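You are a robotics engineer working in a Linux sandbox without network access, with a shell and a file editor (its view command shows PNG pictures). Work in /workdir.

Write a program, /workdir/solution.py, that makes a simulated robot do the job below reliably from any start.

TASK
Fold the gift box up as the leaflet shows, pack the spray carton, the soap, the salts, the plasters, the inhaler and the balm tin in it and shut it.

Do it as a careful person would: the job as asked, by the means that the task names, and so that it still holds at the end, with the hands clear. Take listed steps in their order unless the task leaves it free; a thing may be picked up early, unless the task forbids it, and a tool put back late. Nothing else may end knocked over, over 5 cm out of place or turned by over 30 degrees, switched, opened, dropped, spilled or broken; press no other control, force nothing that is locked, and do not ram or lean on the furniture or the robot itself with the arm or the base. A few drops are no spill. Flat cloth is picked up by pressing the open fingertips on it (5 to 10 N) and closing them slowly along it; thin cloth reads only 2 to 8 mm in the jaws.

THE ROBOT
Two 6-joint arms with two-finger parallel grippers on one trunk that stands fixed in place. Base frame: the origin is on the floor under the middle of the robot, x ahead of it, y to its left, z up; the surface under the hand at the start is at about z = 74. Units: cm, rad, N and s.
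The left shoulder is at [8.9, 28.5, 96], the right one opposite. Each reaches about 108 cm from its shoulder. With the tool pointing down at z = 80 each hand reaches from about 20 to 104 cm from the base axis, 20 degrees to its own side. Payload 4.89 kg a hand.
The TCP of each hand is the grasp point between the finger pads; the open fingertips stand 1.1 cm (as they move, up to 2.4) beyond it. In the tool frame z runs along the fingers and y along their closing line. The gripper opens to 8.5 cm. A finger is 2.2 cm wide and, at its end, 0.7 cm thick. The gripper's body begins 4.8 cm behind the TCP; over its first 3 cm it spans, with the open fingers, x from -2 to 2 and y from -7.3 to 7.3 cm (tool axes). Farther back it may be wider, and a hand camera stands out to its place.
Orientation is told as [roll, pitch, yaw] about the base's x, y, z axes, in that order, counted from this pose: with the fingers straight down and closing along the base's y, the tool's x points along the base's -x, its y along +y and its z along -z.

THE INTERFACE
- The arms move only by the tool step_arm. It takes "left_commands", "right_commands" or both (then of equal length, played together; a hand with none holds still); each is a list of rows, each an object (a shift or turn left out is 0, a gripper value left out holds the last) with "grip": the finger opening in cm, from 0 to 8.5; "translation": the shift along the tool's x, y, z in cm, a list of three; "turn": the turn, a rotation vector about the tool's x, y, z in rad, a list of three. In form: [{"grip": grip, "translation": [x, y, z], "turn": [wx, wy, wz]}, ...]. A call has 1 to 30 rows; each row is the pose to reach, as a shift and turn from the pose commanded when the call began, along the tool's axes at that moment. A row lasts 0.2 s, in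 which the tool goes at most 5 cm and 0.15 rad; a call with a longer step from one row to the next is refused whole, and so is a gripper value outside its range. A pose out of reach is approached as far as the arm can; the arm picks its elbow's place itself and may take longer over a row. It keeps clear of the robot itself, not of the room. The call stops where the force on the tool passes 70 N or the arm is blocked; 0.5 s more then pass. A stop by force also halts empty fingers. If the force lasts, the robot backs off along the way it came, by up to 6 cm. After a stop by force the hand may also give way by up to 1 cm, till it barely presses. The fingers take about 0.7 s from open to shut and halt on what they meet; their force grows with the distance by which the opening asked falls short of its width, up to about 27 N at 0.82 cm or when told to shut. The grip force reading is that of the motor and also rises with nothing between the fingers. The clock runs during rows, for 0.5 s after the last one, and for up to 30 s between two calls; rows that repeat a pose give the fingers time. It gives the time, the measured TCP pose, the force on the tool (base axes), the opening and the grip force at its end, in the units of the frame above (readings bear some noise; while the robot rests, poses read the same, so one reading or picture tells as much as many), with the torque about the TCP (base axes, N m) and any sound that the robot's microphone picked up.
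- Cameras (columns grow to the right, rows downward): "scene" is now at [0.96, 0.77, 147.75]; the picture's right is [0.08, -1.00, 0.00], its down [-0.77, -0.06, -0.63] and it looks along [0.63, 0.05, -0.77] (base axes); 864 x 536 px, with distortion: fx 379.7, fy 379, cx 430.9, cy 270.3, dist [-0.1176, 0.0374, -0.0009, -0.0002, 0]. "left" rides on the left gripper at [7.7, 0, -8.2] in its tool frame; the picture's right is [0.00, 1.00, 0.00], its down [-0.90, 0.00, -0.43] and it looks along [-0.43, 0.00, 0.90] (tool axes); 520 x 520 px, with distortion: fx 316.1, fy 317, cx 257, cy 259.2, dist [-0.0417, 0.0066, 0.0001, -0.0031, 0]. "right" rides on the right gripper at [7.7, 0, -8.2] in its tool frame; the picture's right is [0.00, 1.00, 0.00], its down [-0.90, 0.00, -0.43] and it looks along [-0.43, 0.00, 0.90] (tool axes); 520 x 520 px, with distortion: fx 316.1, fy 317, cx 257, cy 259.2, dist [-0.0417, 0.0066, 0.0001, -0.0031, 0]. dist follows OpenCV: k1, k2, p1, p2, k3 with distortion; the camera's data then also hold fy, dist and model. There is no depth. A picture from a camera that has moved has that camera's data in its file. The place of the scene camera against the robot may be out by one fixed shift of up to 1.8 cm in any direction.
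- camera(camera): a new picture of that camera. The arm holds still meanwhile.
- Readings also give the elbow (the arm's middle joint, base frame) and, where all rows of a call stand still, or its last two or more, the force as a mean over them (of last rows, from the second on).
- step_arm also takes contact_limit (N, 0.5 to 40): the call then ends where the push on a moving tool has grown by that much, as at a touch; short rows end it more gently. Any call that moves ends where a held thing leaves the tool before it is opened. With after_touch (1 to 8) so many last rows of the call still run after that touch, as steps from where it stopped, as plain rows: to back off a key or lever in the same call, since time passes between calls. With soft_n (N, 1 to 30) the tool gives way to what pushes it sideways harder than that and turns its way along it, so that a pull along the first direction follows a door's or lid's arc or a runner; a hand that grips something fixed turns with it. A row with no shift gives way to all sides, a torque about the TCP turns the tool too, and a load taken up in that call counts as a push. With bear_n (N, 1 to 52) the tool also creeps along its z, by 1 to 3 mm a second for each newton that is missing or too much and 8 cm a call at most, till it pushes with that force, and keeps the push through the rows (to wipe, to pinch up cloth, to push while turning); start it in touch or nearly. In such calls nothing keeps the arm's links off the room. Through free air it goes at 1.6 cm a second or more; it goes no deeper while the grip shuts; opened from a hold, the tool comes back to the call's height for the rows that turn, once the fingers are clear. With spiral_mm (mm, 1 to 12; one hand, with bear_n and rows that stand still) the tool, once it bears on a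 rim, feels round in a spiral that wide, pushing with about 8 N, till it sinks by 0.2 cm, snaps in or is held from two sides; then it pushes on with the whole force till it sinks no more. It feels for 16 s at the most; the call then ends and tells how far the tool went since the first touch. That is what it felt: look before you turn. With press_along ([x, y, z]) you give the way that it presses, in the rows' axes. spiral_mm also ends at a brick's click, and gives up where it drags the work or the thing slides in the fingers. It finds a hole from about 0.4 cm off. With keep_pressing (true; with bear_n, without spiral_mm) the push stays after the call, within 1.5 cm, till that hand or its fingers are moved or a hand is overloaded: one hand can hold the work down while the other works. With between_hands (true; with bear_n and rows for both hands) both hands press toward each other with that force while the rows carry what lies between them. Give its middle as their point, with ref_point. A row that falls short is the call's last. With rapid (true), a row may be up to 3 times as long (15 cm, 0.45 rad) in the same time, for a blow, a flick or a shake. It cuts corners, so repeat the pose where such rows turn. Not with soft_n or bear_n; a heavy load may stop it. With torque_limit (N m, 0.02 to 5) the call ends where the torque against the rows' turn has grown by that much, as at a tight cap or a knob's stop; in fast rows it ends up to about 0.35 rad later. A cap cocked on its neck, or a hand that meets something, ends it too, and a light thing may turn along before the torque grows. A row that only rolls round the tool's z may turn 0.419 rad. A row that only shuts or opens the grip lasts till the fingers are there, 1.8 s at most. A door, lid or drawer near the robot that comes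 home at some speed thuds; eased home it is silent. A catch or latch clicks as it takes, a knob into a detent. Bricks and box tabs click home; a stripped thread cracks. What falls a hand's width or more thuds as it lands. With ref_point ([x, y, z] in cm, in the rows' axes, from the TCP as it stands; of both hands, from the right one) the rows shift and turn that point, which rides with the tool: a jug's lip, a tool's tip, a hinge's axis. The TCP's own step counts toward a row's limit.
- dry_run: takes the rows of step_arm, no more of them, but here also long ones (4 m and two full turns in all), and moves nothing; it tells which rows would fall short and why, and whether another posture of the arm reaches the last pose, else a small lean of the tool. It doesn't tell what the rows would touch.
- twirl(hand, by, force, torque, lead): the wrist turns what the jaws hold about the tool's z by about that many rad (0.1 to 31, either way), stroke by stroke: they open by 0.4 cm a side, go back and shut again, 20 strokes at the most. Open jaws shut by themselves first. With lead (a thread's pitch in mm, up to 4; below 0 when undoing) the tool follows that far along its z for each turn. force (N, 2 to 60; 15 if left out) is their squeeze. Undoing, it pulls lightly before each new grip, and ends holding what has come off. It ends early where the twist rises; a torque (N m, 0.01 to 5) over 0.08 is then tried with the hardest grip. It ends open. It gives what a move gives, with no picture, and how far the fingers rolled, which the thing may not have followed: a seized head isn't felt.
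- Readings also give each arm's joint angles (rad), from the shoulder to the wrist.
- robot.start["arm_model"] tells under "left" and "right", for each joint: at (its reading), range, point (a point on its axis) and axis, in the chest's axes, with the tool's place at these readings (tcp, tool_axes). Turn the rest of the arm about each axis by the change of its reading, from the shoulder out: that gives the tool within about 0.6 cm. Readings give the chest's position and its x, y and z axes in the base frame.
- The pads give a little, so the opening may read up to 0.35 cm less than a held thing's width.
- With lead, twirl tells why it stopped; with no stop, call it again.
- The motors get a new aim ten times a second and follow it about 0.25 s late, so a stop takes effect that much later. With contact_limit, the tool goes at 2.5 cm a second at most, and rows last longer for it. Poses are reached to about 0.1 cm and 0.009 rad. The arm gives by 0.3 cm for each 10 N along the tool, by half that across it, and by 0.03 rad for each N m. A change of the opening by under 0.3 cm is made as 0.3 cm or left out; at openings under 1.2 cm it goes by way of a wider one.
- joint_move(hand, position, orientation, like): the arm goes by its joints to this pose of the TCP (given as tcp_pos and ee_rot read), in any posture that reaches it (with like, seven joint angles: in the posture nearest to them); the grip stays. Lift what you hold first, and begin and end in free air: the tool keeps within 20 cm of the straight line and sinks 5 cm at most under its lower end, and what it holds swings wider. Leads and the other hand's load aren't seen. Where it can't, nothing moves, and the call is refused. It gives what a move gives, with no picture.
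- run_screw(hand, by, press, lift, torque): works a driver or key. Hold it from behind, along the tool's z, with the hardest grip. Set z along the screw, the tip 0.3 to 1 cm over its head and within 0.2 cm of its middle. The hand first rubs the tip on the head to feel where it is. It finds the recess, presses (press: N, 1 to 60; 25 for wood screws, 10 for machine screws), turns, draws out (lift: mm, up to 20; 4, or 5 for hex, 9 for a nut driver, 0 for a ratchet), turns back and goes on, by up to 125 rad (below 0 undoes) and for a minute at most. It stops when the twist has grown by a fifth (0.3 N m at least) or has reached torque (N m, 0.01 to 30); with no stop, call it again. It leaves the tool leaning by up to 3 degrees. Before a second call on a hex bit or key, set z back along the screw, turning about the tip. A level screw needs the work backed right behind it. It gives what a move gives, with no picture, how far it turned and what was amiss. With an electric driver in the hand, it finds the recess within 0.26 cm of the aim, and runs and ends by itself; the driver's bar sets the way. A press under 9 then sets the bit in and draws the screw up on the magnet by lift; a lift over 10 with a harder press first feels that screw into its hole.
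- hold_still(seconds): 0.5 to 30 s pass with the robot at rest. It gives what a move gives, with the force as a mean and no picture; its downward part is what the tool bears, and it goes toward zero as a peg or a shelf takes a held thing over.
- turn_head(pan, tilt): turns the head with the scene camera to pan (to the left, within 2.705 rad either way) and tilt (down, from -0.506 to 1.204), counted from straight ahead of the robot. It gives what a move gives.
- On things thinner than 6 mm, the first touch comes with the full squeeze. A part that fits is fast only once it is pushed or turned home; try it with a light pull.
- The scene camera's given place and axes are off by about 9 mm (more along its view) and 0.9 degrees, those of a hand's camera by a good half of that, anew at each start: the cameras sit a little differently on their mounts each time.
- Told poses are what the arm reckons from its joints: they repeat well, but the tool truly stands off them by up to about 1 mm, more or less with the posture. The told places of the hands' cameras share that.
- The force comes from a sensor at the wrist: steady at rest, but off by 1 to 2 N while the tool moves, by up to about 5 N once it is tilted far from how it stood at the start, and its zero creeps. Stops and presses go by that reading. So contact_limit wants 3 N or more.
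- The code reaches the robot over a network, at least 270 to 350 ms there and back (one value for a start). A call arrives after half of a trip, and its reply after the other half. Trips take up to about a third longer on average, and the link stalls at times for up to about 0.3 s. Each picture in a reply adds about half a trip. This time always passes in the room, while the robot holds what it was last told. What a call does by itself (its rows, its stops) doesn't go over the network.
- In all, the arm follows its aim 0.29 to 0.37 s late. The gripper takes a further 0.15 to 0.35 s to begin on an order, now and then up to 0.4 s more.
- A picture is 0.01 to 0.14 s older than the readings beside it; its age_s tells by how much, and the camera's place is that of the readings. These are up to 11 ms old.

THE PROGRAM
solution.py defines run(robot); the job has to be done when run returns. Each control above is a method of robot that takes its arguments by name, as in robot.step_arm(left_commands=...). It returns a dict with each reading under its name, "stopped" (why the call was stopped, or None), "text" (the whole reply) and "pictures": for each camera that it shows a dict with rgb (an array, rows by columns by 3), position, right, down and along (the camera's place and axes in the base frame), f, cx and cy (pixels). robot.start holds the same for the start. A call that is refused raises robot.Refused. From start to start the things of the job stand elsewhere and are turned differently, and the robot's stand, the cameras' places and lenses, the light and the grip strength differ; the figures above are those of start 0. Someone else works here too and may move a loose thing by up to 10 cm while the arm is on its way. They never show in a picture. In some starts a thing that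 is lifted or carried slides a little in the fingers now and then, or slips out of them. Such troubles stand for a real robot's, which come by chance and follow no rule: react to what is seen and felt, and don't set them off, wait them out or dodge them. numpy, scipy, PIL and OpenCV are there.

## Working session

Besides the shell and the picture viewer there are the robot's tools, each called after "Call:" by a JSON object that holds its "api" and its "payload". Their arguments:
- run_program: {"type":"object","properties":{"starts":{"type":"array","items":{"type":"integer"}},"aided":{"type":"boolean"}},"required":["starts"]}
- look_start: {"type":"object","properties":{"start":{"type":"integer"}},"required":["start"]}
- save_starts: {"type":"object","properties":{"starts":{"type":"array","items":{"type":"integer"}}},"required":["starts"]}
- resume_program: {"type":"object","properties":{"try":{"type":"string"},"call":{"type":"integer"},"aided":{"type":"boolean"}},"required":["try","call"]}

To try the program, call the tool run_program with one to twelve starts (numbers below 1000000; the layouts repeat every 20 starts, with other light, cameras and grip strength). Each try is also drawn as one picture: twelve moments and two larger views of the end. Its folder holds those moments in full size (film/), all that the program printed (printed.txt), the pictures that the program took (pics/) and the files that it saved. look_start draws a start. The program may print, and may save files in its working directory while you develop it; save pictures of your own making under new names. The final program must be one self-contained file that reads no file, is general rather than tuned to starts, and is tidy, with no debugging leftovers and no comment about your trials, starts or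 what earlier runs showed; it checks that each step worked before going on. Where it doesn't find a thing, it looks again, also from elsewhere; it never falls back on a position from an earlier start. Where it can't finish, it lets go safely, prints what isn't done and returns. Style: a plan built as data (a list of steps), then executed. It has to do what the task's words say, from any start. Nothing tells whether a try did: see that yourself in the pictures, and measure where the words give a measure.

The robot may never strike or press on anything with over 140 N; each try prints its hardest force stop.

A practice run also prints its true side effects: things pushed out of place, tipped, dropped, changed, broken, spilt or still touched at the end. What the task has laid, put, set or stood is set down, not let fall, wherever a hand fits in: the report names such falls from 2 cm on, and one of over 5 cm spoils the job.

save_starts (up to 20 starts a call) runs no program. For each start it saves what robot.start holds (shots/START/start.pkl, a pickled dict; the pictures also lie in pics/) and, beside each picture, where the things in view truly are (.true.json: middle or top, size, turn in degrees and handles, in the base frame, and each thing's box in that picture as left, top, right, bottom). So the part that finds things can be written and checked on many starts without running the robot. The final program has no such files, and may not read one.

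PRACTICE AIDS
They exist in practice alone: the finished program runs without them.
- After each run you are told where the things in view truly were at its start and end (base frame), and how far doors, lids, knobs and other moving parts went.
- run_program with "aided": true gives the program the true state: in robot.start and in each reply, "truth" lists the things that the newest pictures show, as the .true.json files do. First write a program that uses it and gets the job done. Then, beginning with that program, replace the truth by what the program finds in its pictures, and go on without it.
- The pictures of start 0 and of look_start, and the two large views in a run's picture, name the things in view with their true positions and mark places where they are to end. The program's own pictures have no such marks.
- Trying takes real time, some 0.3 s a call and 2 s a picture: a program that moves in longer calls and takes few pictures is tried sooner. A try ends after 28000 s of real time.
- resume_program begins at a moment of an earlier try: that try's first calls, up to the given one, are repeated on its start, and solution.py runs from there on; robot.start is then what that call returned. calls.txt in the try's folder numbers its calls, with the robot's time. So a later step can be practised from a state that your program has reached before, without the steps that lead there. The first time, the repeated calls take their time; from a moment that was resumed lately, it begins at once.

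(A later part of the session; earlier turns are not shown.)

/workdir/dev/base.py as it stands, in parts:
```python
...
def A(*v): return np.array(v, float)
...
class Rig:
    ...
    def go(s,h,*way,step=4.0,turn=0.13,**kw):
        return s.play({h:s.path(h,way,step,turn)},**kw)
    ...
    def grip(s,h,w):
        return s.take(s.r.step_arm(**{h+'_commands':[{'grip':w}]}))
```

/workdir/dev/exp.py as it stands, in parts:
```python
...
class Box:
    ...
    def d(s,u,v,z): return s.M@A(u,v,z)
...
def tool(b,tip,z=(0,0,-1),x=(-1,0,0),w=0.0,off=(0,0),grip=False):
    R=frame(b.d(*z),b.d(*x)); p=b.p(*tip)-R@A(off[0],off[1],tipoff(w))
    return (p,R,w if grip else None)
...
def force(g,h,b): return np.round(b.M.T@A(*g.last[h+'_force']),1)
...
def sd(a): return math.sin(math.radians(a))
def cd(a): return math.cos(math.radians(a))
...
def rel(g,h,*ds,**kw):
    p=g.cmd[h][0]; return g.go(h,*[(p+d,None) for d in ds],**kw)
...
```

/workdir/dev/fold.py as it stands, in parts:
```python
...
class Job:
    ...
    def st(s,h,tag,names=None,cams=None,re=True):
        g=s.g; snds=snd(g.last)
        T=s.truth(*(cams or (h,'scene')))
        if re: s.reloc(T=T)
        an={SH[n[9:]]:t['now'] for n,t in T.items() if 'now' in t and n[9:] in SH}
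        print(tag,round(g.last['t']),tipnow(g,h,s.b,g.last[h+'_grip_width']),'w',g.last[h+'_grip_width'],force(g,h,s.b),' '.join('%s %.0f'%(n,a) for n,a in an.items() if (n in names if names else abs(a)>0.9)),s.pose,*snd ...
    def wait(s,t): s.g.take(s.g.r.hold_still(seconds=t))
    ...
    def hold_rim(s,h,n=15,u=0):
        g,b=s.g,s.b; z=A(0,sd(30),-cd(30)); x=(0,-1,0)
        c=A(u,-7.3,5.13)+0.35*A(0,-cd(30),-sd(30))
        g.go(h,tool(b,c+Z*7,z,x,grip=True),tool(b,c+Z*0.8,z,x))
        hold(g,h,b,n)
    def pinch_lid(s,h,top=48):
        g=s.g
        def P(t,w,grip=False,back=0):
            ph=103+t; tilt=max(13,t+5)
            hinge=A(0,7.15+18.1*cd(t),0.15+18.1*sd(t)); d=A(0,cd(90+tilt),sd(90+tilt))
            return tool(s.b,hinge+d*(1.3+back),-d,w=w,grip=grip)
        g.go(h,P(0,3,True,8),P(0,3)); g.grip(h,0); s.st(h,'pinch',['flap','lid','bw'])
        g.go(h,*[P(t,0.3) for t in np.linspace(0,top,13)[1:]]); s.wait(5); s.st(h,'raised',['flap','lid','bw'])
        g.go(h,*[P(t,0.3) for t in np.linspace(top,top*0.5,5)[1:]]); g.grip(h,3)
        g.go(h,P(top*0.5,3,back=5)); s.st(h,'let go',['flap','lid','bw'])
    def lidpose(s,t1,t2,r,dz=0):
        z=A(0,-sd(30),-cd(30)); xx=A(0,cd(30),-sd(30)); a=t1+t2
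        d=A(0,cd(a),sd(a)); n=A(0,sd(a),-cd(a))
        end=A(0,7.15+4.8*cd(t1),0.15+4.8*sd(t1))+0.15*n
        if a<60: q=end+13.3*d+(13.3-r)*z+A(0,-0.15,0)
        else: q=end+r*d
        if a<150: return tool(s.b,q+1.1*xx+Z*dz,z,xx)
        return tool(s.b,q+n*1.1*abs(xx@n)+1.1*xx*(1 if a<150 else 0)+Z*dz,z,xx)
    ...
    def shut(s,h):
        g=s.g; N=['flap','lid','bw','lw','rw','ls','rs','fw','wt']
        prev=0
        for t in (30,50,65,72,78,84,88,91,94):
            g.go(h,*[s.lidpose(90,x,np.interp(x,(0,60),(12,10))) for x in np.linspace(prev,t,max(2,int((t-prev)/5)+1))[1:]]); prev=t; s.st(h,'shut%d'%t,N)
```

```bash
cd /workdir/dev; ./lg
```

```text
== 030_start0
start 484 [-0.03 16.48  0.38] w 0.0 [ 0.4 -6.2 42.8] rw 102 lw 102 flap 104 rbe 92 ls 89 rs 89 iw 97 ([54.8, 14.8, 74.2], 8.0, 0)
rim 495 [ 0.11 -7.65  4.8 ] w 0.0 [ 1.1 -4.  12.8] wt 82 fw 90 iw 97 rfe 90 ls 89 rs 89 lbe 92 rbe 92 flap 104 ([54.7, 14.8, 74.1], 7.5, 0)
pinch 500 [-0.07 24.98  1.26] w 0.31 [-0.8  0.7  1.2] flap 103 lid -0 ([54.7, 14.8, 74.1], 7.5, 0)
raised 510 [-0.3  18.22 14.36] w 0.31 [-0.3 -0.7 -2.2] flap 91 lid 13 ([54.8, 14.8, 74.2], 8.0, 0)
let go 517 [-0.2  20.69 13.03] w 3.0 [-0.1 -1.4 -1.8] flap 94 lid -0 ([54.8, 14.8, 74.1], 8.6, 0)
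back up 529 [ 0.02  7.73 16.36] w 0.0 [0.6 1.4 0.7] wt 82 flap 94 fw 90 iw 97 lid 10 lw 102 rw 102 ls 89 ([54.8, 14.8, 74.2], 8.6, 1)
shut30 532 [ 0.08  2.79 14.02] w 0.0 [0.4 2.  1.7] wt 82 fw 90 flap 94 lid 29 lw 102 rw 102 ls 89 bw 91 ([54.8, 14.8, 74.2], 8.6, 0)
shut50 535 [ 0.06  0.29 11.23] w 0.0 [1.3 1.5 2. ] wt 82 lid 49 fw 90 flap 94 lw 102 rw 102 bw 91 ls 89 ([54.8, 14.8, 74.1], 8.6, 0)
shut65 538 [ 0.07 -1.83  9.48] w 0.0 [1.3 1.2 2.1] wt 82 flap 94 lid 64 fw 90 lw 102 rw 102 bw 91 ls 89 ([54.8, 14.8, 74.1], 8.6, 0)
shut72 540 [ 0.03 -2.22  8.44] w 0.0 [0.5 1.3 2.2] wt 82 flap 94 lid 71 fw 90 lw 102 rw 102 bw 91 ls 89 ([54.8, 14.8, 74.1], 8.6, 0)
shut78 543 [ 0.05 -2.28  8.35] w 0.0 [-4.3  9.6 17.9] wt 82 flap 94 lid 71 fw 90 lw 102 rw 102 bw 91 ls 89 ([54.8, 14.8, 74.1], 8.6, 0)
shut84 545 [-0.04 -2.33  8.28] w 0.0 [-9.5 16.1 35. ] wt 90 flap 94 lid 72 fw 89 lw 102 rw 102 bw 91 ls 89 rs 89 ([54.9, 14.8, 74.1], 8.6, 0)
shut88 548 [-0.03 -2.29  8.25] w 0.0 [-12.7  17.4  48. ] wt 93 flap 94 lid 71 fw 89 lw 102 rw 102 bw 91 ls 90 rs 90 ([54.9, 14.9, 74.1], 8.6, 0)
shut91 550 [-0.   -2.35  8.23] w 0.0 [-15.1  20.8  56.2] wt 95 flap 94 lid 71 fw 89 lw 102 rw 102 bw 91 ls 90 rs 90 ([54.9, 14.9, 74.1], 8.6, 0)
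stopped: stopped in row 1 (right hand): the force on the tool passed its limit 
shut94 552 [-0.01 -2.29  8.29] w 0.0 [-1.5  3.7  5.4] wt 95 flap 94 lid 72 fw 89 lw 102 rw 102 bw 91 ls 90 rs 90 ([55.0, 15.0, 74.1], 8.6, 0)
free 567 [-0.04 -2.43 13.8 ] w 0.0 [1.3 0.3 0.8] wt 95 flap 94 fw 89 iw 84 lid 58 rw 102 lw 102 ls 90 rs 90 bw 82 ([55.0, 15.0, 74.1], 8.6, 0)
free 596 [-0.02 -2.41 13.8 ] w 0.0 [1.3 0.8 1. ] flap 94 lid 59 rw 102 lw 102 wt 95 iw 84 fw 89 bw 81 rs 90 ([55.0, 15.0, 74.1], 8.6, 0)
```

```bash
cd /workdir/dev; python3 - <<'EOF'
s=open('fold.py').read()
s=s.replace("c=A(u,-7.3,5.13)+0.35*A(0,-cd(30),-sd(30))","c=A(u,-7.3,5.13)-0.25*A(0,-cd(30),-sd(30))")
i=s.index("    def pinch_lid("); j=s.index("    def lidpose(")
s=s[:i]+'''    def pinch_lid(s,h,top=52):
        g=s.g
        def P(t,w,grip=False,back=0,tilt=None):
            tilt=tilt or max(13,t-6)
            hinge=A(0,7.15+18.1*cd(t),0.15+18.1*sd(t)); d=A(0,cd(90+tilt),sd(90+tilt))
            return tool(s.b,hinge+d*(1.3+back),-d,w=w,grip=grip)
        g.go(h,P(0,3,True,8),P(0,3)); g.grip(h,0); s.st(h,'pinch',['flap','lid','bw'])
        g.go(h,*[P(t,0.3) for t in np.linspace(0,top,13)[1:]]); s.wait(5); s.st(h,'raised',['flap','lid','bw'])
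        g.go(h,*[P(t,0.3,tilt=46) for t in np.linspace(top,20,6)[1:]]); g.grip(h,3)
        g.go(h,P(20,3,back=5,tilt=46)); s.st(h,'let go',['flap','lid','bw'])
'''+s[j:]
s=s.replace("prev=t; s.st(h,'shut%d'%t,N)","prev=t; s.st(h,'shut%d'%t,N)\n            if force(g,h,s.b)[2]>25: break\n            if t==78: rel(g,s.F,s.b.d(0,-1.5,1.5),s.b.d(0,-5,5))")
open('fold.py','w').write(s)
EOF
./mk
```

```text
(no output)
```

Call:
{"api": "resume_program", "payload": {"try": "029_start0", "call": 238, "aided": true}}

```text
start 0: the program ran to its end; ended at 598 s after 65 calls; force stops 0; side effects: gift box lid is still touched; picture: runs/031_start0/film.png
truly, at the start (base frame, cm): gift box middle [54.3, 14.7, 74.1], turned -172.0 degrees; spray carton middle [39.7, 43.0, 75.6], turned 90.0 degrees; gift box inside top [54.3, 14.5, 74.3], turned -172.0 degrees; soap middle [82.0, 25.3, 75.0], turned -8.0 degrees; salts middle [50.3, -37.2, 75.1], turned -161.0 degrees; plasters middle [45.7, -17.8, 74.8], turned 130.0 degrees; inhaler middle [60.1, -35.5, 75.1], turned -140.0 degrees; balm tin middle [73.9, 22.7, 74.9], turned 73.0 degrees; box leaflet middle [81.9, -7.6, 87.3], turned -88.0 degrees; gift box lid flap middle [57.8, -12.3, 74.1], turned to 0.0 degrees (shut 90.0, open 0.0); gift box left front ear middle [64.9, 25.9, 74.1], turned to -0.0 degrees (shut 90.0, open 0.0); gift box lid middle [56.7, -3.8, 74.1], turned to 0.0 degrees (shut 90.0, open 0.0); gift box inner wall middle [52.3, 29.6, 74.1], turned to 0.0 degrees (shut 90.0, open 0.0); gift box left lid wing middle [67.7, -2.6, 74.1], turned to 0.0 degrees (shut 90.0, open 0.0); gift box wall top middle [52.6, 26.9, 74.1], turned to -0.0 degrees (shut 90.0, open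 0.0); wooden tray middle [55.0, 61.8, 75.5], turned -90.0 degrees
truly, at the end (base frame, cm): gift box middle [54.9, 15.0, 74.1], turned -172.0 degrees; spray carton middle [39.7, 43.0, 75.6], turned 90.0 degrees; soap middle [82.0, 25.3, 75.0], turned -8.0 degrees; salts middle [50.3, -37.2, 75.1], turned -161.0 degrees; plasters middle [45.7, -17.8, 74.8], turned 130.0 degrees; inhaler middle [60.1, -35.5, 75.1], turned -140.0 degrees; balm tin middle [73.9, 22.7, 74.9], turned 73.0 degrees; gift box lid flap middle [54.5, 18.0, 85.6], turned to 103.2 degrees (shut 90.0, open 0.0); gift box lid middle [55.4, 12.1, 83.1], turned to 60.2 degrees (shut 90.0, open 0.0); gift box wall top middle [53.9, 21.7, 79.0], turned to 81.8 degrees (shut 90.0, open 0.0); gift box left lid wing middle [63.9, 14.8, 82.0], turned to 102.2 degrees (shut 90.0, open 0.0); gift box right lid wing middle [46.4, 12.2, 82.0], turned to 102.4 degrees (shut 90.0, open 0.0); gift box inner wall middle [54.0, 21.4, 76.7], turned to 97.3 degrees (shut 90.0, open 0.0); gift box front wall middle [53.9, 22.1, 76.6], turned to 89.5 degrees (shut 90.0, open 0.0); gift box back wall middle [56.0, 7.5, 76.5], turned to 79.9 degrees (shut 90.0, open 0.0); gift box left side middle [64.5, 16.4, 76.6], turned to 89.6 degrees (shut 90.0, open 0.0)
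truly, parts that move: gift box lid flap turns from 90 (shut) to 0 (open) degrees: 0 at the start, 0 to 115.5 on the way, 103.2 at the end; gift box left front ear turns from 90 (shut) to 0 (open) degrees: -0 at the start, -0 to -0 on the way, -0 at the end; gift box lid turns from 90 (shut) to 0 (open) degrees: 0 at the start, 0 to 92.8 on the way, 60.2 at the end; gift box inner wall turns from 90 (shut) to 0 (open) degrees: 0 at the start, 0 to 97.3 on the way, 97.3 at the end; gift box left lid wing turns from 90 (shut) to 0 (open) degrees: 0 at the start, 0 to 102.3 on the way, 102.2 at the end; gift box wall top turns from 90 (shut) to 0 (open) degrees: -0 at the start, -0 to 81.8 on the way, 81.8 at the end; gift box back wall turns from 90 (shut) to 0 (open) degrees: -0.2 at the start, -0.2 to 90.6 on the way, 79.9 at the end; gift box right lid wing turns from 90 (shut) to 0 (open) degrees: 102.5 at the start, 102.4 to 102.5 on the way, 102.4 at the end
```

```bash
cd /workdir/dev; ./lg
```

```text
== 031_start0
start 484 [-0.03 16.48  0.38] w 0.0 [ 0.4 -6.2 42.8] rw 102 lw 102 flap 104 rbe 92 ls 89 rs 89 iw 97 ([54.8, 14.8, 74.2], 8.0, 0)
rim 495 [-0.02 -7.04  5.17] w 0.0 [-1.1 -4.  14.7] wt 82 fw 90 iw 97 rs 89 ls 89 rbe 92 lbe 92 flap 104 ([54.7, 14.8, 74.1], 7.5, 0)
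pinch 500 [-0.09 24.97  1.27] w 0.31 [-0.3 -0.1  1.1] flap 103 lid -0 ([54.7, 14.8, 74.1], 7.5, 0)
raised 510 [-0.29 17.35 15.32] w 0.29 [ 0.5 -0.5 -1.7] flap 81 lid 12 ([54.8, 14.8, 74.2], 8.0, 0)
let go 516 [-0.36 19.66 10.64] w 3.0 [-0.2 -2.7 -2.3] flap 104 lid 0 ([54.9, 14.8, 74.1], 8.6, 0)
back up 529 [ 0.05  7.7  16.39] w 0.0 [0.7 1.4 0.8] wt 82 flap 104 fw 90 iw 97 lid 10 lw 102 rw 102 rs 89 ls 89 bw 84 ([54.9, 14.8, 74.3], 8.6, 2)
shut30 532 [ 0.03  2.75 14.03] w 0.0 [1.1 1.2 2.3] wt 82 fw 90 flap 104 lid 29 lw 102 rw 102 rs 89 ls 89 ([54.9, 14.8, 74.2], 8.6, 0)
shut50 535 [ 0.03  0.27 11.18] w 0.0 [1.2 1.  2.5] wt 82 lid 49 fw 90 flap 104 lw 102 rw 102 bw 91 rs 89 ([54.9, 14.8, 74.1], 8.6, 0)
shut65 538 [ 0.07 -1.83  9.46] w 0.0 [0.5 1.7 2.1] wt 82 flap 104 lid 64 fw 90 lw 102 rw 102 bw 91 ls 89 ([54.9, 14.8, 74.2], 8.6, 0)
shut72 540 [ 0.05 -2.23  8.44] w 0.0 [0.7 1.  2.1] wt 82 flap 104 lid 71 fw 90 lw 102 rw 102 bw 91 ls 89 ([54.9, 14.8, 74.1], 8.6, 0)
shut78 543 [ 0.08 -2.55  7.54] w 0.0 [0.7 1.1 2. ] wt 82 flap 103 lid 78 fw 90 lw 102 rw 102 bw 91 ls 89 rs 89 ([54.9, 14.8, 74.1], 8.6, 0)
shut84 547 [ 0.07 -2.79  6.62] w 0.0 [0.3 0.9 2. ] lid 84 flap 103 wt 82 fw 90 lw 102 rw 102 bw 91 ls 89 rs 89 ([54.9, 14.8, 74.1], 8.6, 0)
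shut88 549 [ 0.1  -2.76  6.01] w 0.0 [0.2 1.3 2.5] lid 87 wt 82 flap 103 fw 90 lw 102 rw 102 bw 91 ls 89 rs 89 ([54.9, 14.9, 74.1], 8.6, 0)
shut91 552 [ 0.09 -2.84  5.53] w 0.0 [0.4 1.4 2.8] lid 90 wt 82 flap 103 fw 90 lw 102 bw 91 rw 102 ls 89 rs 89 ([54.9, 14.9, 74.1], 8.6, 0)
shut94 554 [ 0.09 -2.92  5.14] w 0.0 [0.5 1.2 4. ] lid 93 wt 82 flap 103 fw 90 bw 91 lw 102 rw 102 ls 90 rs 90 ([54.9, 14.9, 74.1], 8.6, 0)
free 568 [ 0.03 -2.79 13.96] w 0.0 [ 0.5 -0.   0.7] flap 103 lid 60 wt 82 fw 90 iw 97 lw 102 rw 102 bw 80 ls 90 rs 90 lbe 89 ([54.9, 15.0, 74.1], 8.6, 0)
free 596 [ 0.05 -2.8  13.94] w 0.0 [0.6 0.6 0.9] flap 103 lid 60 wt 82 lw 102 rw 102 iw 97 fw 90 bw 80 ls 90 ([54.9, 15.0, 74.1], 8.6, 0)
```

```bash
cd /workdir; ls; cat dev/base.py dev/exp.py
```

```text
__pycache__
dev
pics
runs
shots
solution.py
start0
import math, json
import numpy as np
import cv2
from scipy.spatial.transform import Rotation as Rot

R0 = np.diag([-1.0, 1.0, -1.0])
def A(*v): return np.array(v, float)
def unit(v): v=np.asarray(v,float); return v/np.linalg.norm(v)
def rpy2R(rpy): return Rot.from_euler('xyz', rpy).as_matrix() @ R0
def R2rpy(R): return Rot.from_matrix(R @ R0.T).as_euler('xyz')
def rot(axis, deg): return Rot.from_rotvec(unit(axis)*math.radians(deg)).as_matrix()
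def frame(z, x):
    z=unit(z); x=unit(np.asarray(x,float)-z*np.dot(x,z)); return np.column_stack([x,np.cross(z,x),z])

class Rig:
    def __init__(s, robot):
        s.r=robot; s.last=robot.start; s.cmd={}; s.carry=False
        for h in ('left','right'): s.sync(h)
    def pose(s,h): return np.array(s.last[h+'_tcp_pos'],float), rpy2R(s.last[h+'_ee_rot'])
    def sync(s,h): s.cmd[h]=s.pose(h)
    def take(s,rep):
        s.last={**s.last, **rep}; return rep
    def path(s,h,way,step=4.0,turn=0.13):
        p,R=s.cmd[h]; out=[]
        for w in way:
            q,Q=w[0],w[1]; g=w[2] if len(w)>2 else None
            q=p if q is None else np.asarray(q,float); Q=R if Q is None else Q
            rv=Rot.from_matrix(R.T@Q).as_rotvec()
            n=max(1,math.ceil(max(np.linalg.norm(q-p)/step,np.linalg.norm(rv)/turn)))
            for i in range(1,n+1): out.append((p+(q-p)*i/n,R@Rot.from_rotvec(rv*i/n).as_matrix(),g))
            p,R=q,Q
        return out
    def rows(s,h,poses):
        p,R=s.cmd[h]; out=[]
        for q,Q,g in poses:
            r={'translation':[float(v) for v in R.T@(q-p)],'turn':[float(v) for v in Rot.from_matrix(R.T@Q).as_rotvec()]}
            if g is not None: r['grip']=float(g)
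            out.append(r)
        return out
    def play(s,paths,**kw):
        n=max(len(v) for v in paths.values())
        paths={h:v+[v[-1]]*(n-len(v)) for h,v in paths.items()}
        i=0; tries=0
        while i<n:
            j=min(n,i+30)
            for h in paths:
                for k in range(i,j):
                    if Rot.from_matrix(s.cmd[h][1].T@paths[h][k][1]).magnitude()>2.8: j=min(j,k);break
            rep=s.take(s.r.step_arm(**{h+'_commands':s.rows(h,v[i:j]) for h,v in paths.items()},**kw))
            if rep['stopped']:
                for h in paths: s.sync(h)
                print('stopped:',rep['stopped'][:70])
                if 'held thing' in rep['stopped'] and not s.carry:
                    i+=int(rep['stopped'].split('row ')[1].split()[0].strip(':'))-1; tries+=1
                    if tries<6:
                        paths={h:v[:i]+s.path(h,[v[i]])+v[i+1:] for h,v in paths.items()}; n=max(len(v) for v in paths.values()); continue
                return rep
            for h,v in paths.items(): s.cmd[h]=v[j-1][:2]
            i=j
        return rep
    def go(s,h,*way,step=4.0,turn=0.13,**kw):
        return s.play({h:s.path(h,way,step,turn)},**kw)
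    def cam(s,c):
        return s.take(s.r.camera(camera=c))['pictures'][c]
    def grip(s,h,w):
        return s.take(s.r.step_arm(**{h+'_commands':[{'grip':w}]}))
Z=A(0,0,1)
class Box:
    def __init__(s,c,U,V): s.c=A(c[0],c[1],74.0); s.U=U; s.V=V; s.M=np.column_stack([U,V,Z])
    def p(s,u,v,z): return s.c+s.M@A(u,v,z)
    def d(s,u,v,z): return s.M@A(u,v,z)
    def inv(s,p): return s.M.T@(np.asarray(p)-s.c)
def mkbox(x,y,deg,sgn):
    a=math.radians(deg); return Box((x,y),A(math.cos(a),math.sin(a),0),sgn*A(-math.sin(a),math.cos(a),0))
def tipoff(w): return float(np.interp(w,[0,2,4,6,8.5],[2.4,2.35,2.15,1.8,1.1]))
def tool(b,tip,z=(0,0,-1),x=(-1,0,0),w=0.0,off=(0,0),grip=False):
    R=frame(b.d(*z),b.d(*x)); p=b.p(*tip)-R@A(off[0],off[1],tipoff(w))
    return (p,R,w if grip else None)
def tipnow(g,h,b,w=0.0):
    p,R=g.pose(h); return np.round(b.inv(p+R[:,2]*tipoff(w)),2)
def force(g,h,b): return np.round(b.M.T@A(*g.last[h+'_force']),1)
def ang(g,*cams):
    out={}
    for c in cams or ('scene',):
        rep=g.take(g.r.camera(camera=c))
        for t in rep.get('truth',[]):
            if 'now' in t: out[t['name'][9:]]=t['now']
            if t['name']=='gift box': out['box']=(t['centre'],t['yaw'],t['tilt'])
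    return out
def sd(a): return math.sin(math.radians(a))
def cd(a): return math.cos(math.radians(a))
def snd(rep): return [l for l in rep['text'].split('\n') if 'sound' in l or 'heard' in l]
np.set_printoptions(suppress=True,precision=2,linewidth=200)
_p=print
def print(*a):
    with open('log.txt','a') as f: _p(*a,file=f)
def angs(g,names,*cams):
    a=ang(g,*cams); return [a.get(n) for n in names]
def hold(g,h,b,n):
    p,R=g.cmd[h]
    rep=g.take(g.r.step_arm(**{h+'_commands':[{}]*5},bear_n=n,keep_pressing=True,press_along=[float(v) for v in R.T@-Z]))
    g.sync(h); return rep
def rel(g,h,*ds,**kw):
    p=g.cmd[h][0]; return g.go(h,*[(p+d,None) for d in ds],**kw)
def settle(g,h):
    g.take(g.r.hold_still(seconds=0.5)); g.sync(h)
```

```bash
cd /workdir; cat dev/fold.py dev/t1.py; cat dev/mk dev/lg dev/ls_
```

```text
DOWN=(0,0,-1)
SH={'right side':'rs','left side':'ls','right front ear':'rfe','left front ear':'lfe','right back ear':'rbe','left back ear':'lbe','front wall':'fw','wall top':'wt','inner wall':'iw','back wall':'bw','lid':'lid','lid flap':'flap','left lid wing':'lw','right lid wing':'rw'}
class Job:
    def __init__(s,g,F,B): s.g=g; s.F=F; s.B=B; s.b=None; s.sgn=-1 if B=='right' else 1; s.reloc('scene')
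    def truth(s,*cams):
        out={}
        for c in cams:
            rep=s.g.take(s.g.r.camera(camera=c))
            for t in rep.get('truth',[]): out[t['name']]=t
        return out
    def reloc(s,*cams,T=None):
        T=T or s.truth(*cams)
        if 'gift box' not in T: print('no box'); return
        c=T['gift box']['centre']; y=[]
        for n,t in T.items():
            if n[9:] in ('front wall','wall top','inner wall','back wall','lid','lid flap'): y.append(math.degrees(math.atan(t['axis'][1]/t['axis'][0])))
            if n[9:] in ('left side','right side'): y.append(math.degrees(math.atan(-t['axis'][0]/t['axis'][1])))
        y=np.mean(y) if y else (T['gift box']['yaw']+90)%180-90
        s.b=mkbox(c[0],c[1],y,s.sgn); s.pose=(c,round(float(y),1),T['gift box']['tilt'])
    def st(s,h,tag,names=None,cams=None,re=True):
        g=s.g; snds=snd(g.last)
        T=s.truth(*(cams or (h,'scene')))
        if re: s.reloc(T=T)
        an={SH[n[9:]]:t['now'] for n,t in T.items() if 'now' in t and n[9:] in SH}
        print(tag,round(g.last['t']),tipnow(g,h,s.b,g.last[h+'_grip_width']),'w',g.last[h+'_grip_width'],force(g,h,s.b),' '.join('%s %.0f'%(n,a) for n,a in an.items() if (n in names if names else abs(a)>0.9)),s.pose,*snds)
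    def wait(s,t): s.g.take(s.g.r.hold_still(seconds=t))
    def up(s,h,z):
        p=s.b.inv(s.g.cmd[h][0]); s.g.go(h,(s.b.p(p[0],p[1],max(p[2],z)),None))
    def park(s,h):
        sg=1 if h==s.B else -1
        s.up(h,16); settle(s.g,h)
        s.g.go(h,tool(s.b,(-3,5+sg*24,18)))
    def hold(s,h,u,v,n=42,tilt=30):
        g,b=s.g,s.b; sg=1 if h==s.B else -1
        zb=(0,-sg*sd(tilt),-cd(tilt))
        g.go(h,tool(b,(u,v,11),zb,grip=True),tool(b,(u,v,1.3),zb))
        hold(g,h,b,n)
    def lift(s,h,hinge,out,L,x,push=14,top=42):
        g,b=s.g,s.b; H=A(*hinge,0); o=A(*out,0)
        T=lambda r,z,**k: tool(b,H+o*(r+1.1)+Z*z,x=x,**k)
        p=b.inv(g.cmd[h][0]); zs=max(p[2]-2.4,9)
        g.go(h,(b.p(p[0],p[1],zs+2.4),None),T(L+0.5,zs,grip=True),T(L+0.5,0.5))
        f0=force(g,h,b)
        l=L-push*0.045; a0=0; log=[]
        way=[*[T(L+0.5,-0.25)]*2,T(L,-0.25),*[T(l,-0.25)]*3]
        for a1 in (25/L,75/L,(75/L+top)/2,top):
            g.go(h,*way,*[T(l*cd(a)+0.15*sd(a),l*sd(a)-0.05) for a in np.linspace(a0,a1,4)[1:]]); way=[]
            f=force(g,h,b)-f0; fr=f@o*cd(a1)+f[2]*sd(a1); log.append((round(L-l,2),round(fr,1),round(f@o*sd(a1)-f[2]*cd(a1),1)))
            if fr<2: break
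            l-=np.clip((push-fr)*0.04,-0.3,0.3); a0=a1
        print('  lifted',log)
        rel(g,h,b.d(*(o*1.5)),b.d(*(o*(L+0.6-l*cd(a1)))))
        return fr>2
    def fold(s,h,hinge,out,L,x,top,r,a0=15):
        g,b=s.g,s.b; H=A(*hinge,0); o=A(*out,0)
        T=lambda r,z: tool(b,H+o*(r+1.1)+Z*z,x=x)
        face=lambda a: T(r*cd(a)+0.15*sd(a),0.15+r*sd(a)-0.15*cd(a))
        g.go(h,T(L+0.6,0.25))
        way=[T(L*cd(a)+0.15*sd(a)-0.2,max(0.25,L*sd(a)-(L-r))) for a in range(a0,91,10)]
        way+=[face(a) for a in np.linspace(95,top,6)] if top>95 else []
        g.go(h,*way,step=1.2)
        s.face=face
    def unface(s,h,top):
        s.g.go(h,*[s.face(a) for a in np.linspace(top,80,5)[1:]])
        s.up(h,11.5)
    def side(s,h,su,v=0,top=153):
        s.lift(h,(su*9.65,v),(su,0),4.8,(-1,0,0)); s.st(h,'lift')
        s.fold(h,(su*9.65,v),(su,0),4.8,(-1,0,0),top,3.6); s.wait(15)
        s.st(h,'side')
        s.unface(h,top); s.st(h,'rest')
    def ear(s,h,su,sv,top=151,z=1.6,r=3.9):
        g,b=s.g,s.b
        def P(a):
            d=A(-su*sd(a),sv*cd(a),0); n=A(-su*-cd(a),sv*sd(a),0)
            return tool(b,A(su*9.8,sv*6.84,z)+d*r+n*(0.15+1.1*abs(cd(a))+1.2*abs(sd(a))))
        p0=P(-35)
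        g.go(h,(p0[0]+Z*7,p0[1]),p0)
        g.go(h,*[P(x) for x in np.linspace(-35,top,18)[1:]]); s.wait(12)
        s.st(h,'ear',re=False)
        g.go(h,P(top-15),P(top-30),P(top-45),P(85),P(75),(P(75)[0]+Z*7,None))
    def nudge(s,h,su,v=0):
        g,b=s.g,s.b
        g.go(h,tool(b,(su*13,v,8.5)),tool(b,(su*13,v,3.6)),tool(b,(su*10.7,v,3.6)),step=2)
        s.st(h,'nudge')
        g.go(h,tool(b,(su*12.5,v,3.6)),tool(b,(su*12.5,v,8.5)))
    def raise_front(s,h):
        x=(0,-1,0); g=s.g
        s.lift(h,(0,-12.3),(0,-1),4.85,x,15,52); s.st(h,'lift')
        T=lambda y,z: tool(s.b,(0,-7.15+y-1.1,z),x=x)
        def P(a): R=np.interp(a,(7,25),(9.7,9.4)); return T(-R*cd(a),R*sd(a)-0.95)
        g.go(h,T(-10.6,0.2))
        for a0,a1 in ((7,30),(30,50),(50,75),(75,103)):
            g.go(h,*[P(a) for a in np.linspace(a0,a1,6)]); s.st(h,'up%d'%a1)
        s.wait(8)
        g.go(h,*[P(a) for a in (90,80,70,60,50)],T(-8,8),T(-9,12)); s.st(h,'rest')
    def roll(s,h):
        g=s.g
        def G(y,z,w,grip=False): return tool(s.b,(0,-7.15+y-w/2,z),w=w,grip=grip)
        C=np.array([(0,0),(0.7,0),(1.3,0.55)])
        def on(th,be,w=4.5):
            a=th+be; d=A(-cd(a),sd(a)); n=A(-sd(a),-cd(a))
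            Q=A(0,0.15)+4.83*A(-cd(th),sd(th))+4.1*d+0.15*n-A(0.35,0)
            return G(*(Q-n*min((C-A(0.35,0))@n)),w)
        g.go(h,G(-9,12,4.5,True),G(-9,7,4.5))
        g.go(h,*[G(-10*cd(t)-0.15*sd(t)-1.3,10*sd(t)-1.2,4.5) for t in range(54,91,9)]); s.st(h,'A')
        for b0,b1 in ((0,30),(30,60),(60,100)):
            g.go(h,*[on(90,be) for be in np.linspace(b0,b1,5)[1:]]); s.st(h,'B%d'%b1)
        g.go(h,G(3.4,4.3,4.5)); g.grip(h,3.0); s.st(h,'C')
        g.go(h,G(2.8,4.3,3),G(2.8,1.7,3),step=0.4); s.st(h,'D')
        g.go(h,G(2.3,1.7,3),step=0.2); g.grip(h,1.9); s.st(h,'E')
        g.go(h,G(1.3,1.7,1.9),step=0.2); s.st(h,'E2'); g.grip(h,0); s.st(h,'F')
        g.grip(h,3); s.st(h,'open'); g.go(h,G(1.85,10,3)); s.st(h,'out')
    def flap(s,h,hinge,out,L,x,push,top):
        for k in range(3):
            ok=s.lift(h,hinge,out,L,x,push,45); s.st(h,'lift',['lw','rw','flap','lid'])
            if ok: break
        s.fold(h,hinge,out,L,x,top,L-1.0); s.wait(15); s.st(h,'over',['lw','rw','flap','lid'])
        s.g.go(h,*[s.face(a) for a in np.linspace(top,88,6)[1:]]); s.up(h,11.5); s.st(h,'rest',['lw','rw','flap','lid'])
    def hold_rim(s,h,n=15,u=0):
        g,b=s.g,s.b; z=A(0,sd(30),-cd(30)); x=(0,-1,0)
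        c=A(u,-7.3,5.13)-0.25*A(0,-cd(30),-sd(30))
        g.go(h,tool(b,c+Z*7,z,x,grip=True),tool(b,c+Z*0.8,z,x))
        hold(g,h,b,n)
    def pinch_lid(s,h,top=52):
        g=s.g
        def P(t,w,grip=False,back=0,tilt=None):
            tilt=tilt or max(13,t-6)
            hinge=A(0,7.15+18.1*cd(t),0.15+18.1*sd(t)); d=A(0,cd(90+tilt),sd(90+tilt))
            return tool(s.b,hinge+d*(1.3+back),-d,w=w,grip=grip)
        g.go(h,P(0,3,True,8),P(0,3)); g.grip(h,0); s.st(h,'pinch',['flap','lid','bw'])
        g.go(h,*[P(t,0.3) for t in np.linspace(0,top,13)[1:]]); s.wait(5); s.st(h,'raised',['flap','lid','bw'])
        g.go(h,*[P(t,0.3,tilt=46) for t in np.linspace(top,20,6)[1:]]); g.grip(h,3)
        g.go(h,P(20,3,back=5,tilt=46)); s.st(h,'let go',['flap','lid','bw'])
    def lidpose(s,t1,t2,r,dz=0):
        z=A(0,-sd(30),-cd(30)); xx=A(0,cd(30),-sd(30)); a=t1+t2
        d=A(0,cd(a),sd(a)); n=A(0,sd(a),-cd(a))
        end=A(0,7.15+4.8*cd(t1),0.15+4.8*sd(t1))+0.15*n
        if a<60: q=end+13.3*d+(13.3-r)*z+A(0,-0.15,0)
        else: q=end+r*d
        if a<150: return tool(s.b,q+1.1*xx+Z*dz,z,xx)
        return tool(s.b,q+n*1.1*abs(xx@n)+1.1*xx*(1 if a<150 else 0)+Z*dz,z,xx)
    def push_up(s,h,a0=10):
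        g=s.g; p=s.lidpose(a0,0,12)
        g.go(h,(p[0]+s.b.d(0,4,14),p[1],0),(p[0]+s.b.d(0,3,0),p[1]))
        g.go(h,*[s.lidpose(a,0,12) for a in np.linspace(a0,92,18)]); s.st(h,'back up')
    def shut(s,h):
        g=s.g; N=['flap','lid','bw','lw','rw','ls','rs','fw','wt']
        prev=0
        for t in (30,50,65,72,78,84,88,91,94):
            g.go(h,*[s.lidpose(90,x,np.interp(x,(0,60),(12,10))) for x in np.linspace(prev,t,max(2,int((t-prev)/5)+1))[1:]]); prev=t; s.st(h,'shut%d'%t,N)
            if force(g,h,s.b)[2]>25: break
            if t==78: rel(g,s.F,s.b.d(0,-1.5,1.5),s.b.d(0,-5,5))
def run(robot):
    g=Rig(robot); F,B='left','right'
    j=Job(g,F,B); j.st(F,'start')
    j.up(F,14); settle(g,F); j.hold_rim(F); j.st(F,'rim')
    j.pinch_lid(B); j.up(B,24); j.push_up(B); j.shut(B)
    j.wait(10); j.up(B,16); j.st(B,'free'); j.park(F); j.wait(20); j.st(B,'free')
#!/bin/bash
cd /workdir/dev; cat base.py exp.py fold.py t1.py > ../solution.py; python3 -m py_compile ../solution.py
#!/bin/bash
cd /workdir/runs; d=$(ls -d * | tail -${1:-1}); for x in $d; do echo "== $x"; cat $x/log.txt | sed "s/np.float64//g" | cut -c1-${2:-260}; tail -5 $x/printed.txt | cut -c1-200; done
#!/usr/bin/env python3
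import sys,glob; sys.path.insert(0,'/workdir/dev')
from vis import *
# ls_ cam idx,idx.. [cols] [scale] [run]
cam=sys.argv[1]; run=sorted(glob.glob('/workdir/runs/*'))[-1] if len(sys.argv)<6 else glob.glob('/workdir/runs/'+sys.argv[5]+'*')[0]
f=sorted(glob.glob(run+'/pics/*_'+cam+'.png')) if cam!='film' else sorted(glob.glob(run+'/film/*.png'))
if cam=='all': f=sorted(glob.glob(run+'/pics/*.png'))
idx=range(len(f))[slice(*[int(x) if x else None for x in sys.argv[2].split(':')])] if ':' in sys.argv[2] else [int(x) for x in sys.argv[2].split(',')]
ims=[]
for i in idx:
    im=np.array(Image.open(f[i]).convert('RGB'))
    if im.shape[0]==520 and im.shape[1]==520: im=np.ascontiguousarray(im[::-1,::-1][100:])
    elif cam=='all': im=np.ascontiguousarray(im[50:470,170:690])
    im=(255*(im/255.)**0.75).astype(np.uint8)
    cv2.putText(im,f[i].split('/')[-1][:-4],(5,15),0,0.5,(255,255,0),1); ims.append(im)
sheet(ims,int(sys.argv[3]) if len(sys.argv)>3 else 3,'/tmp/a.png',float(sys.argv[4]) if len(sys.argv)>4 else 1); print(len(f))
```

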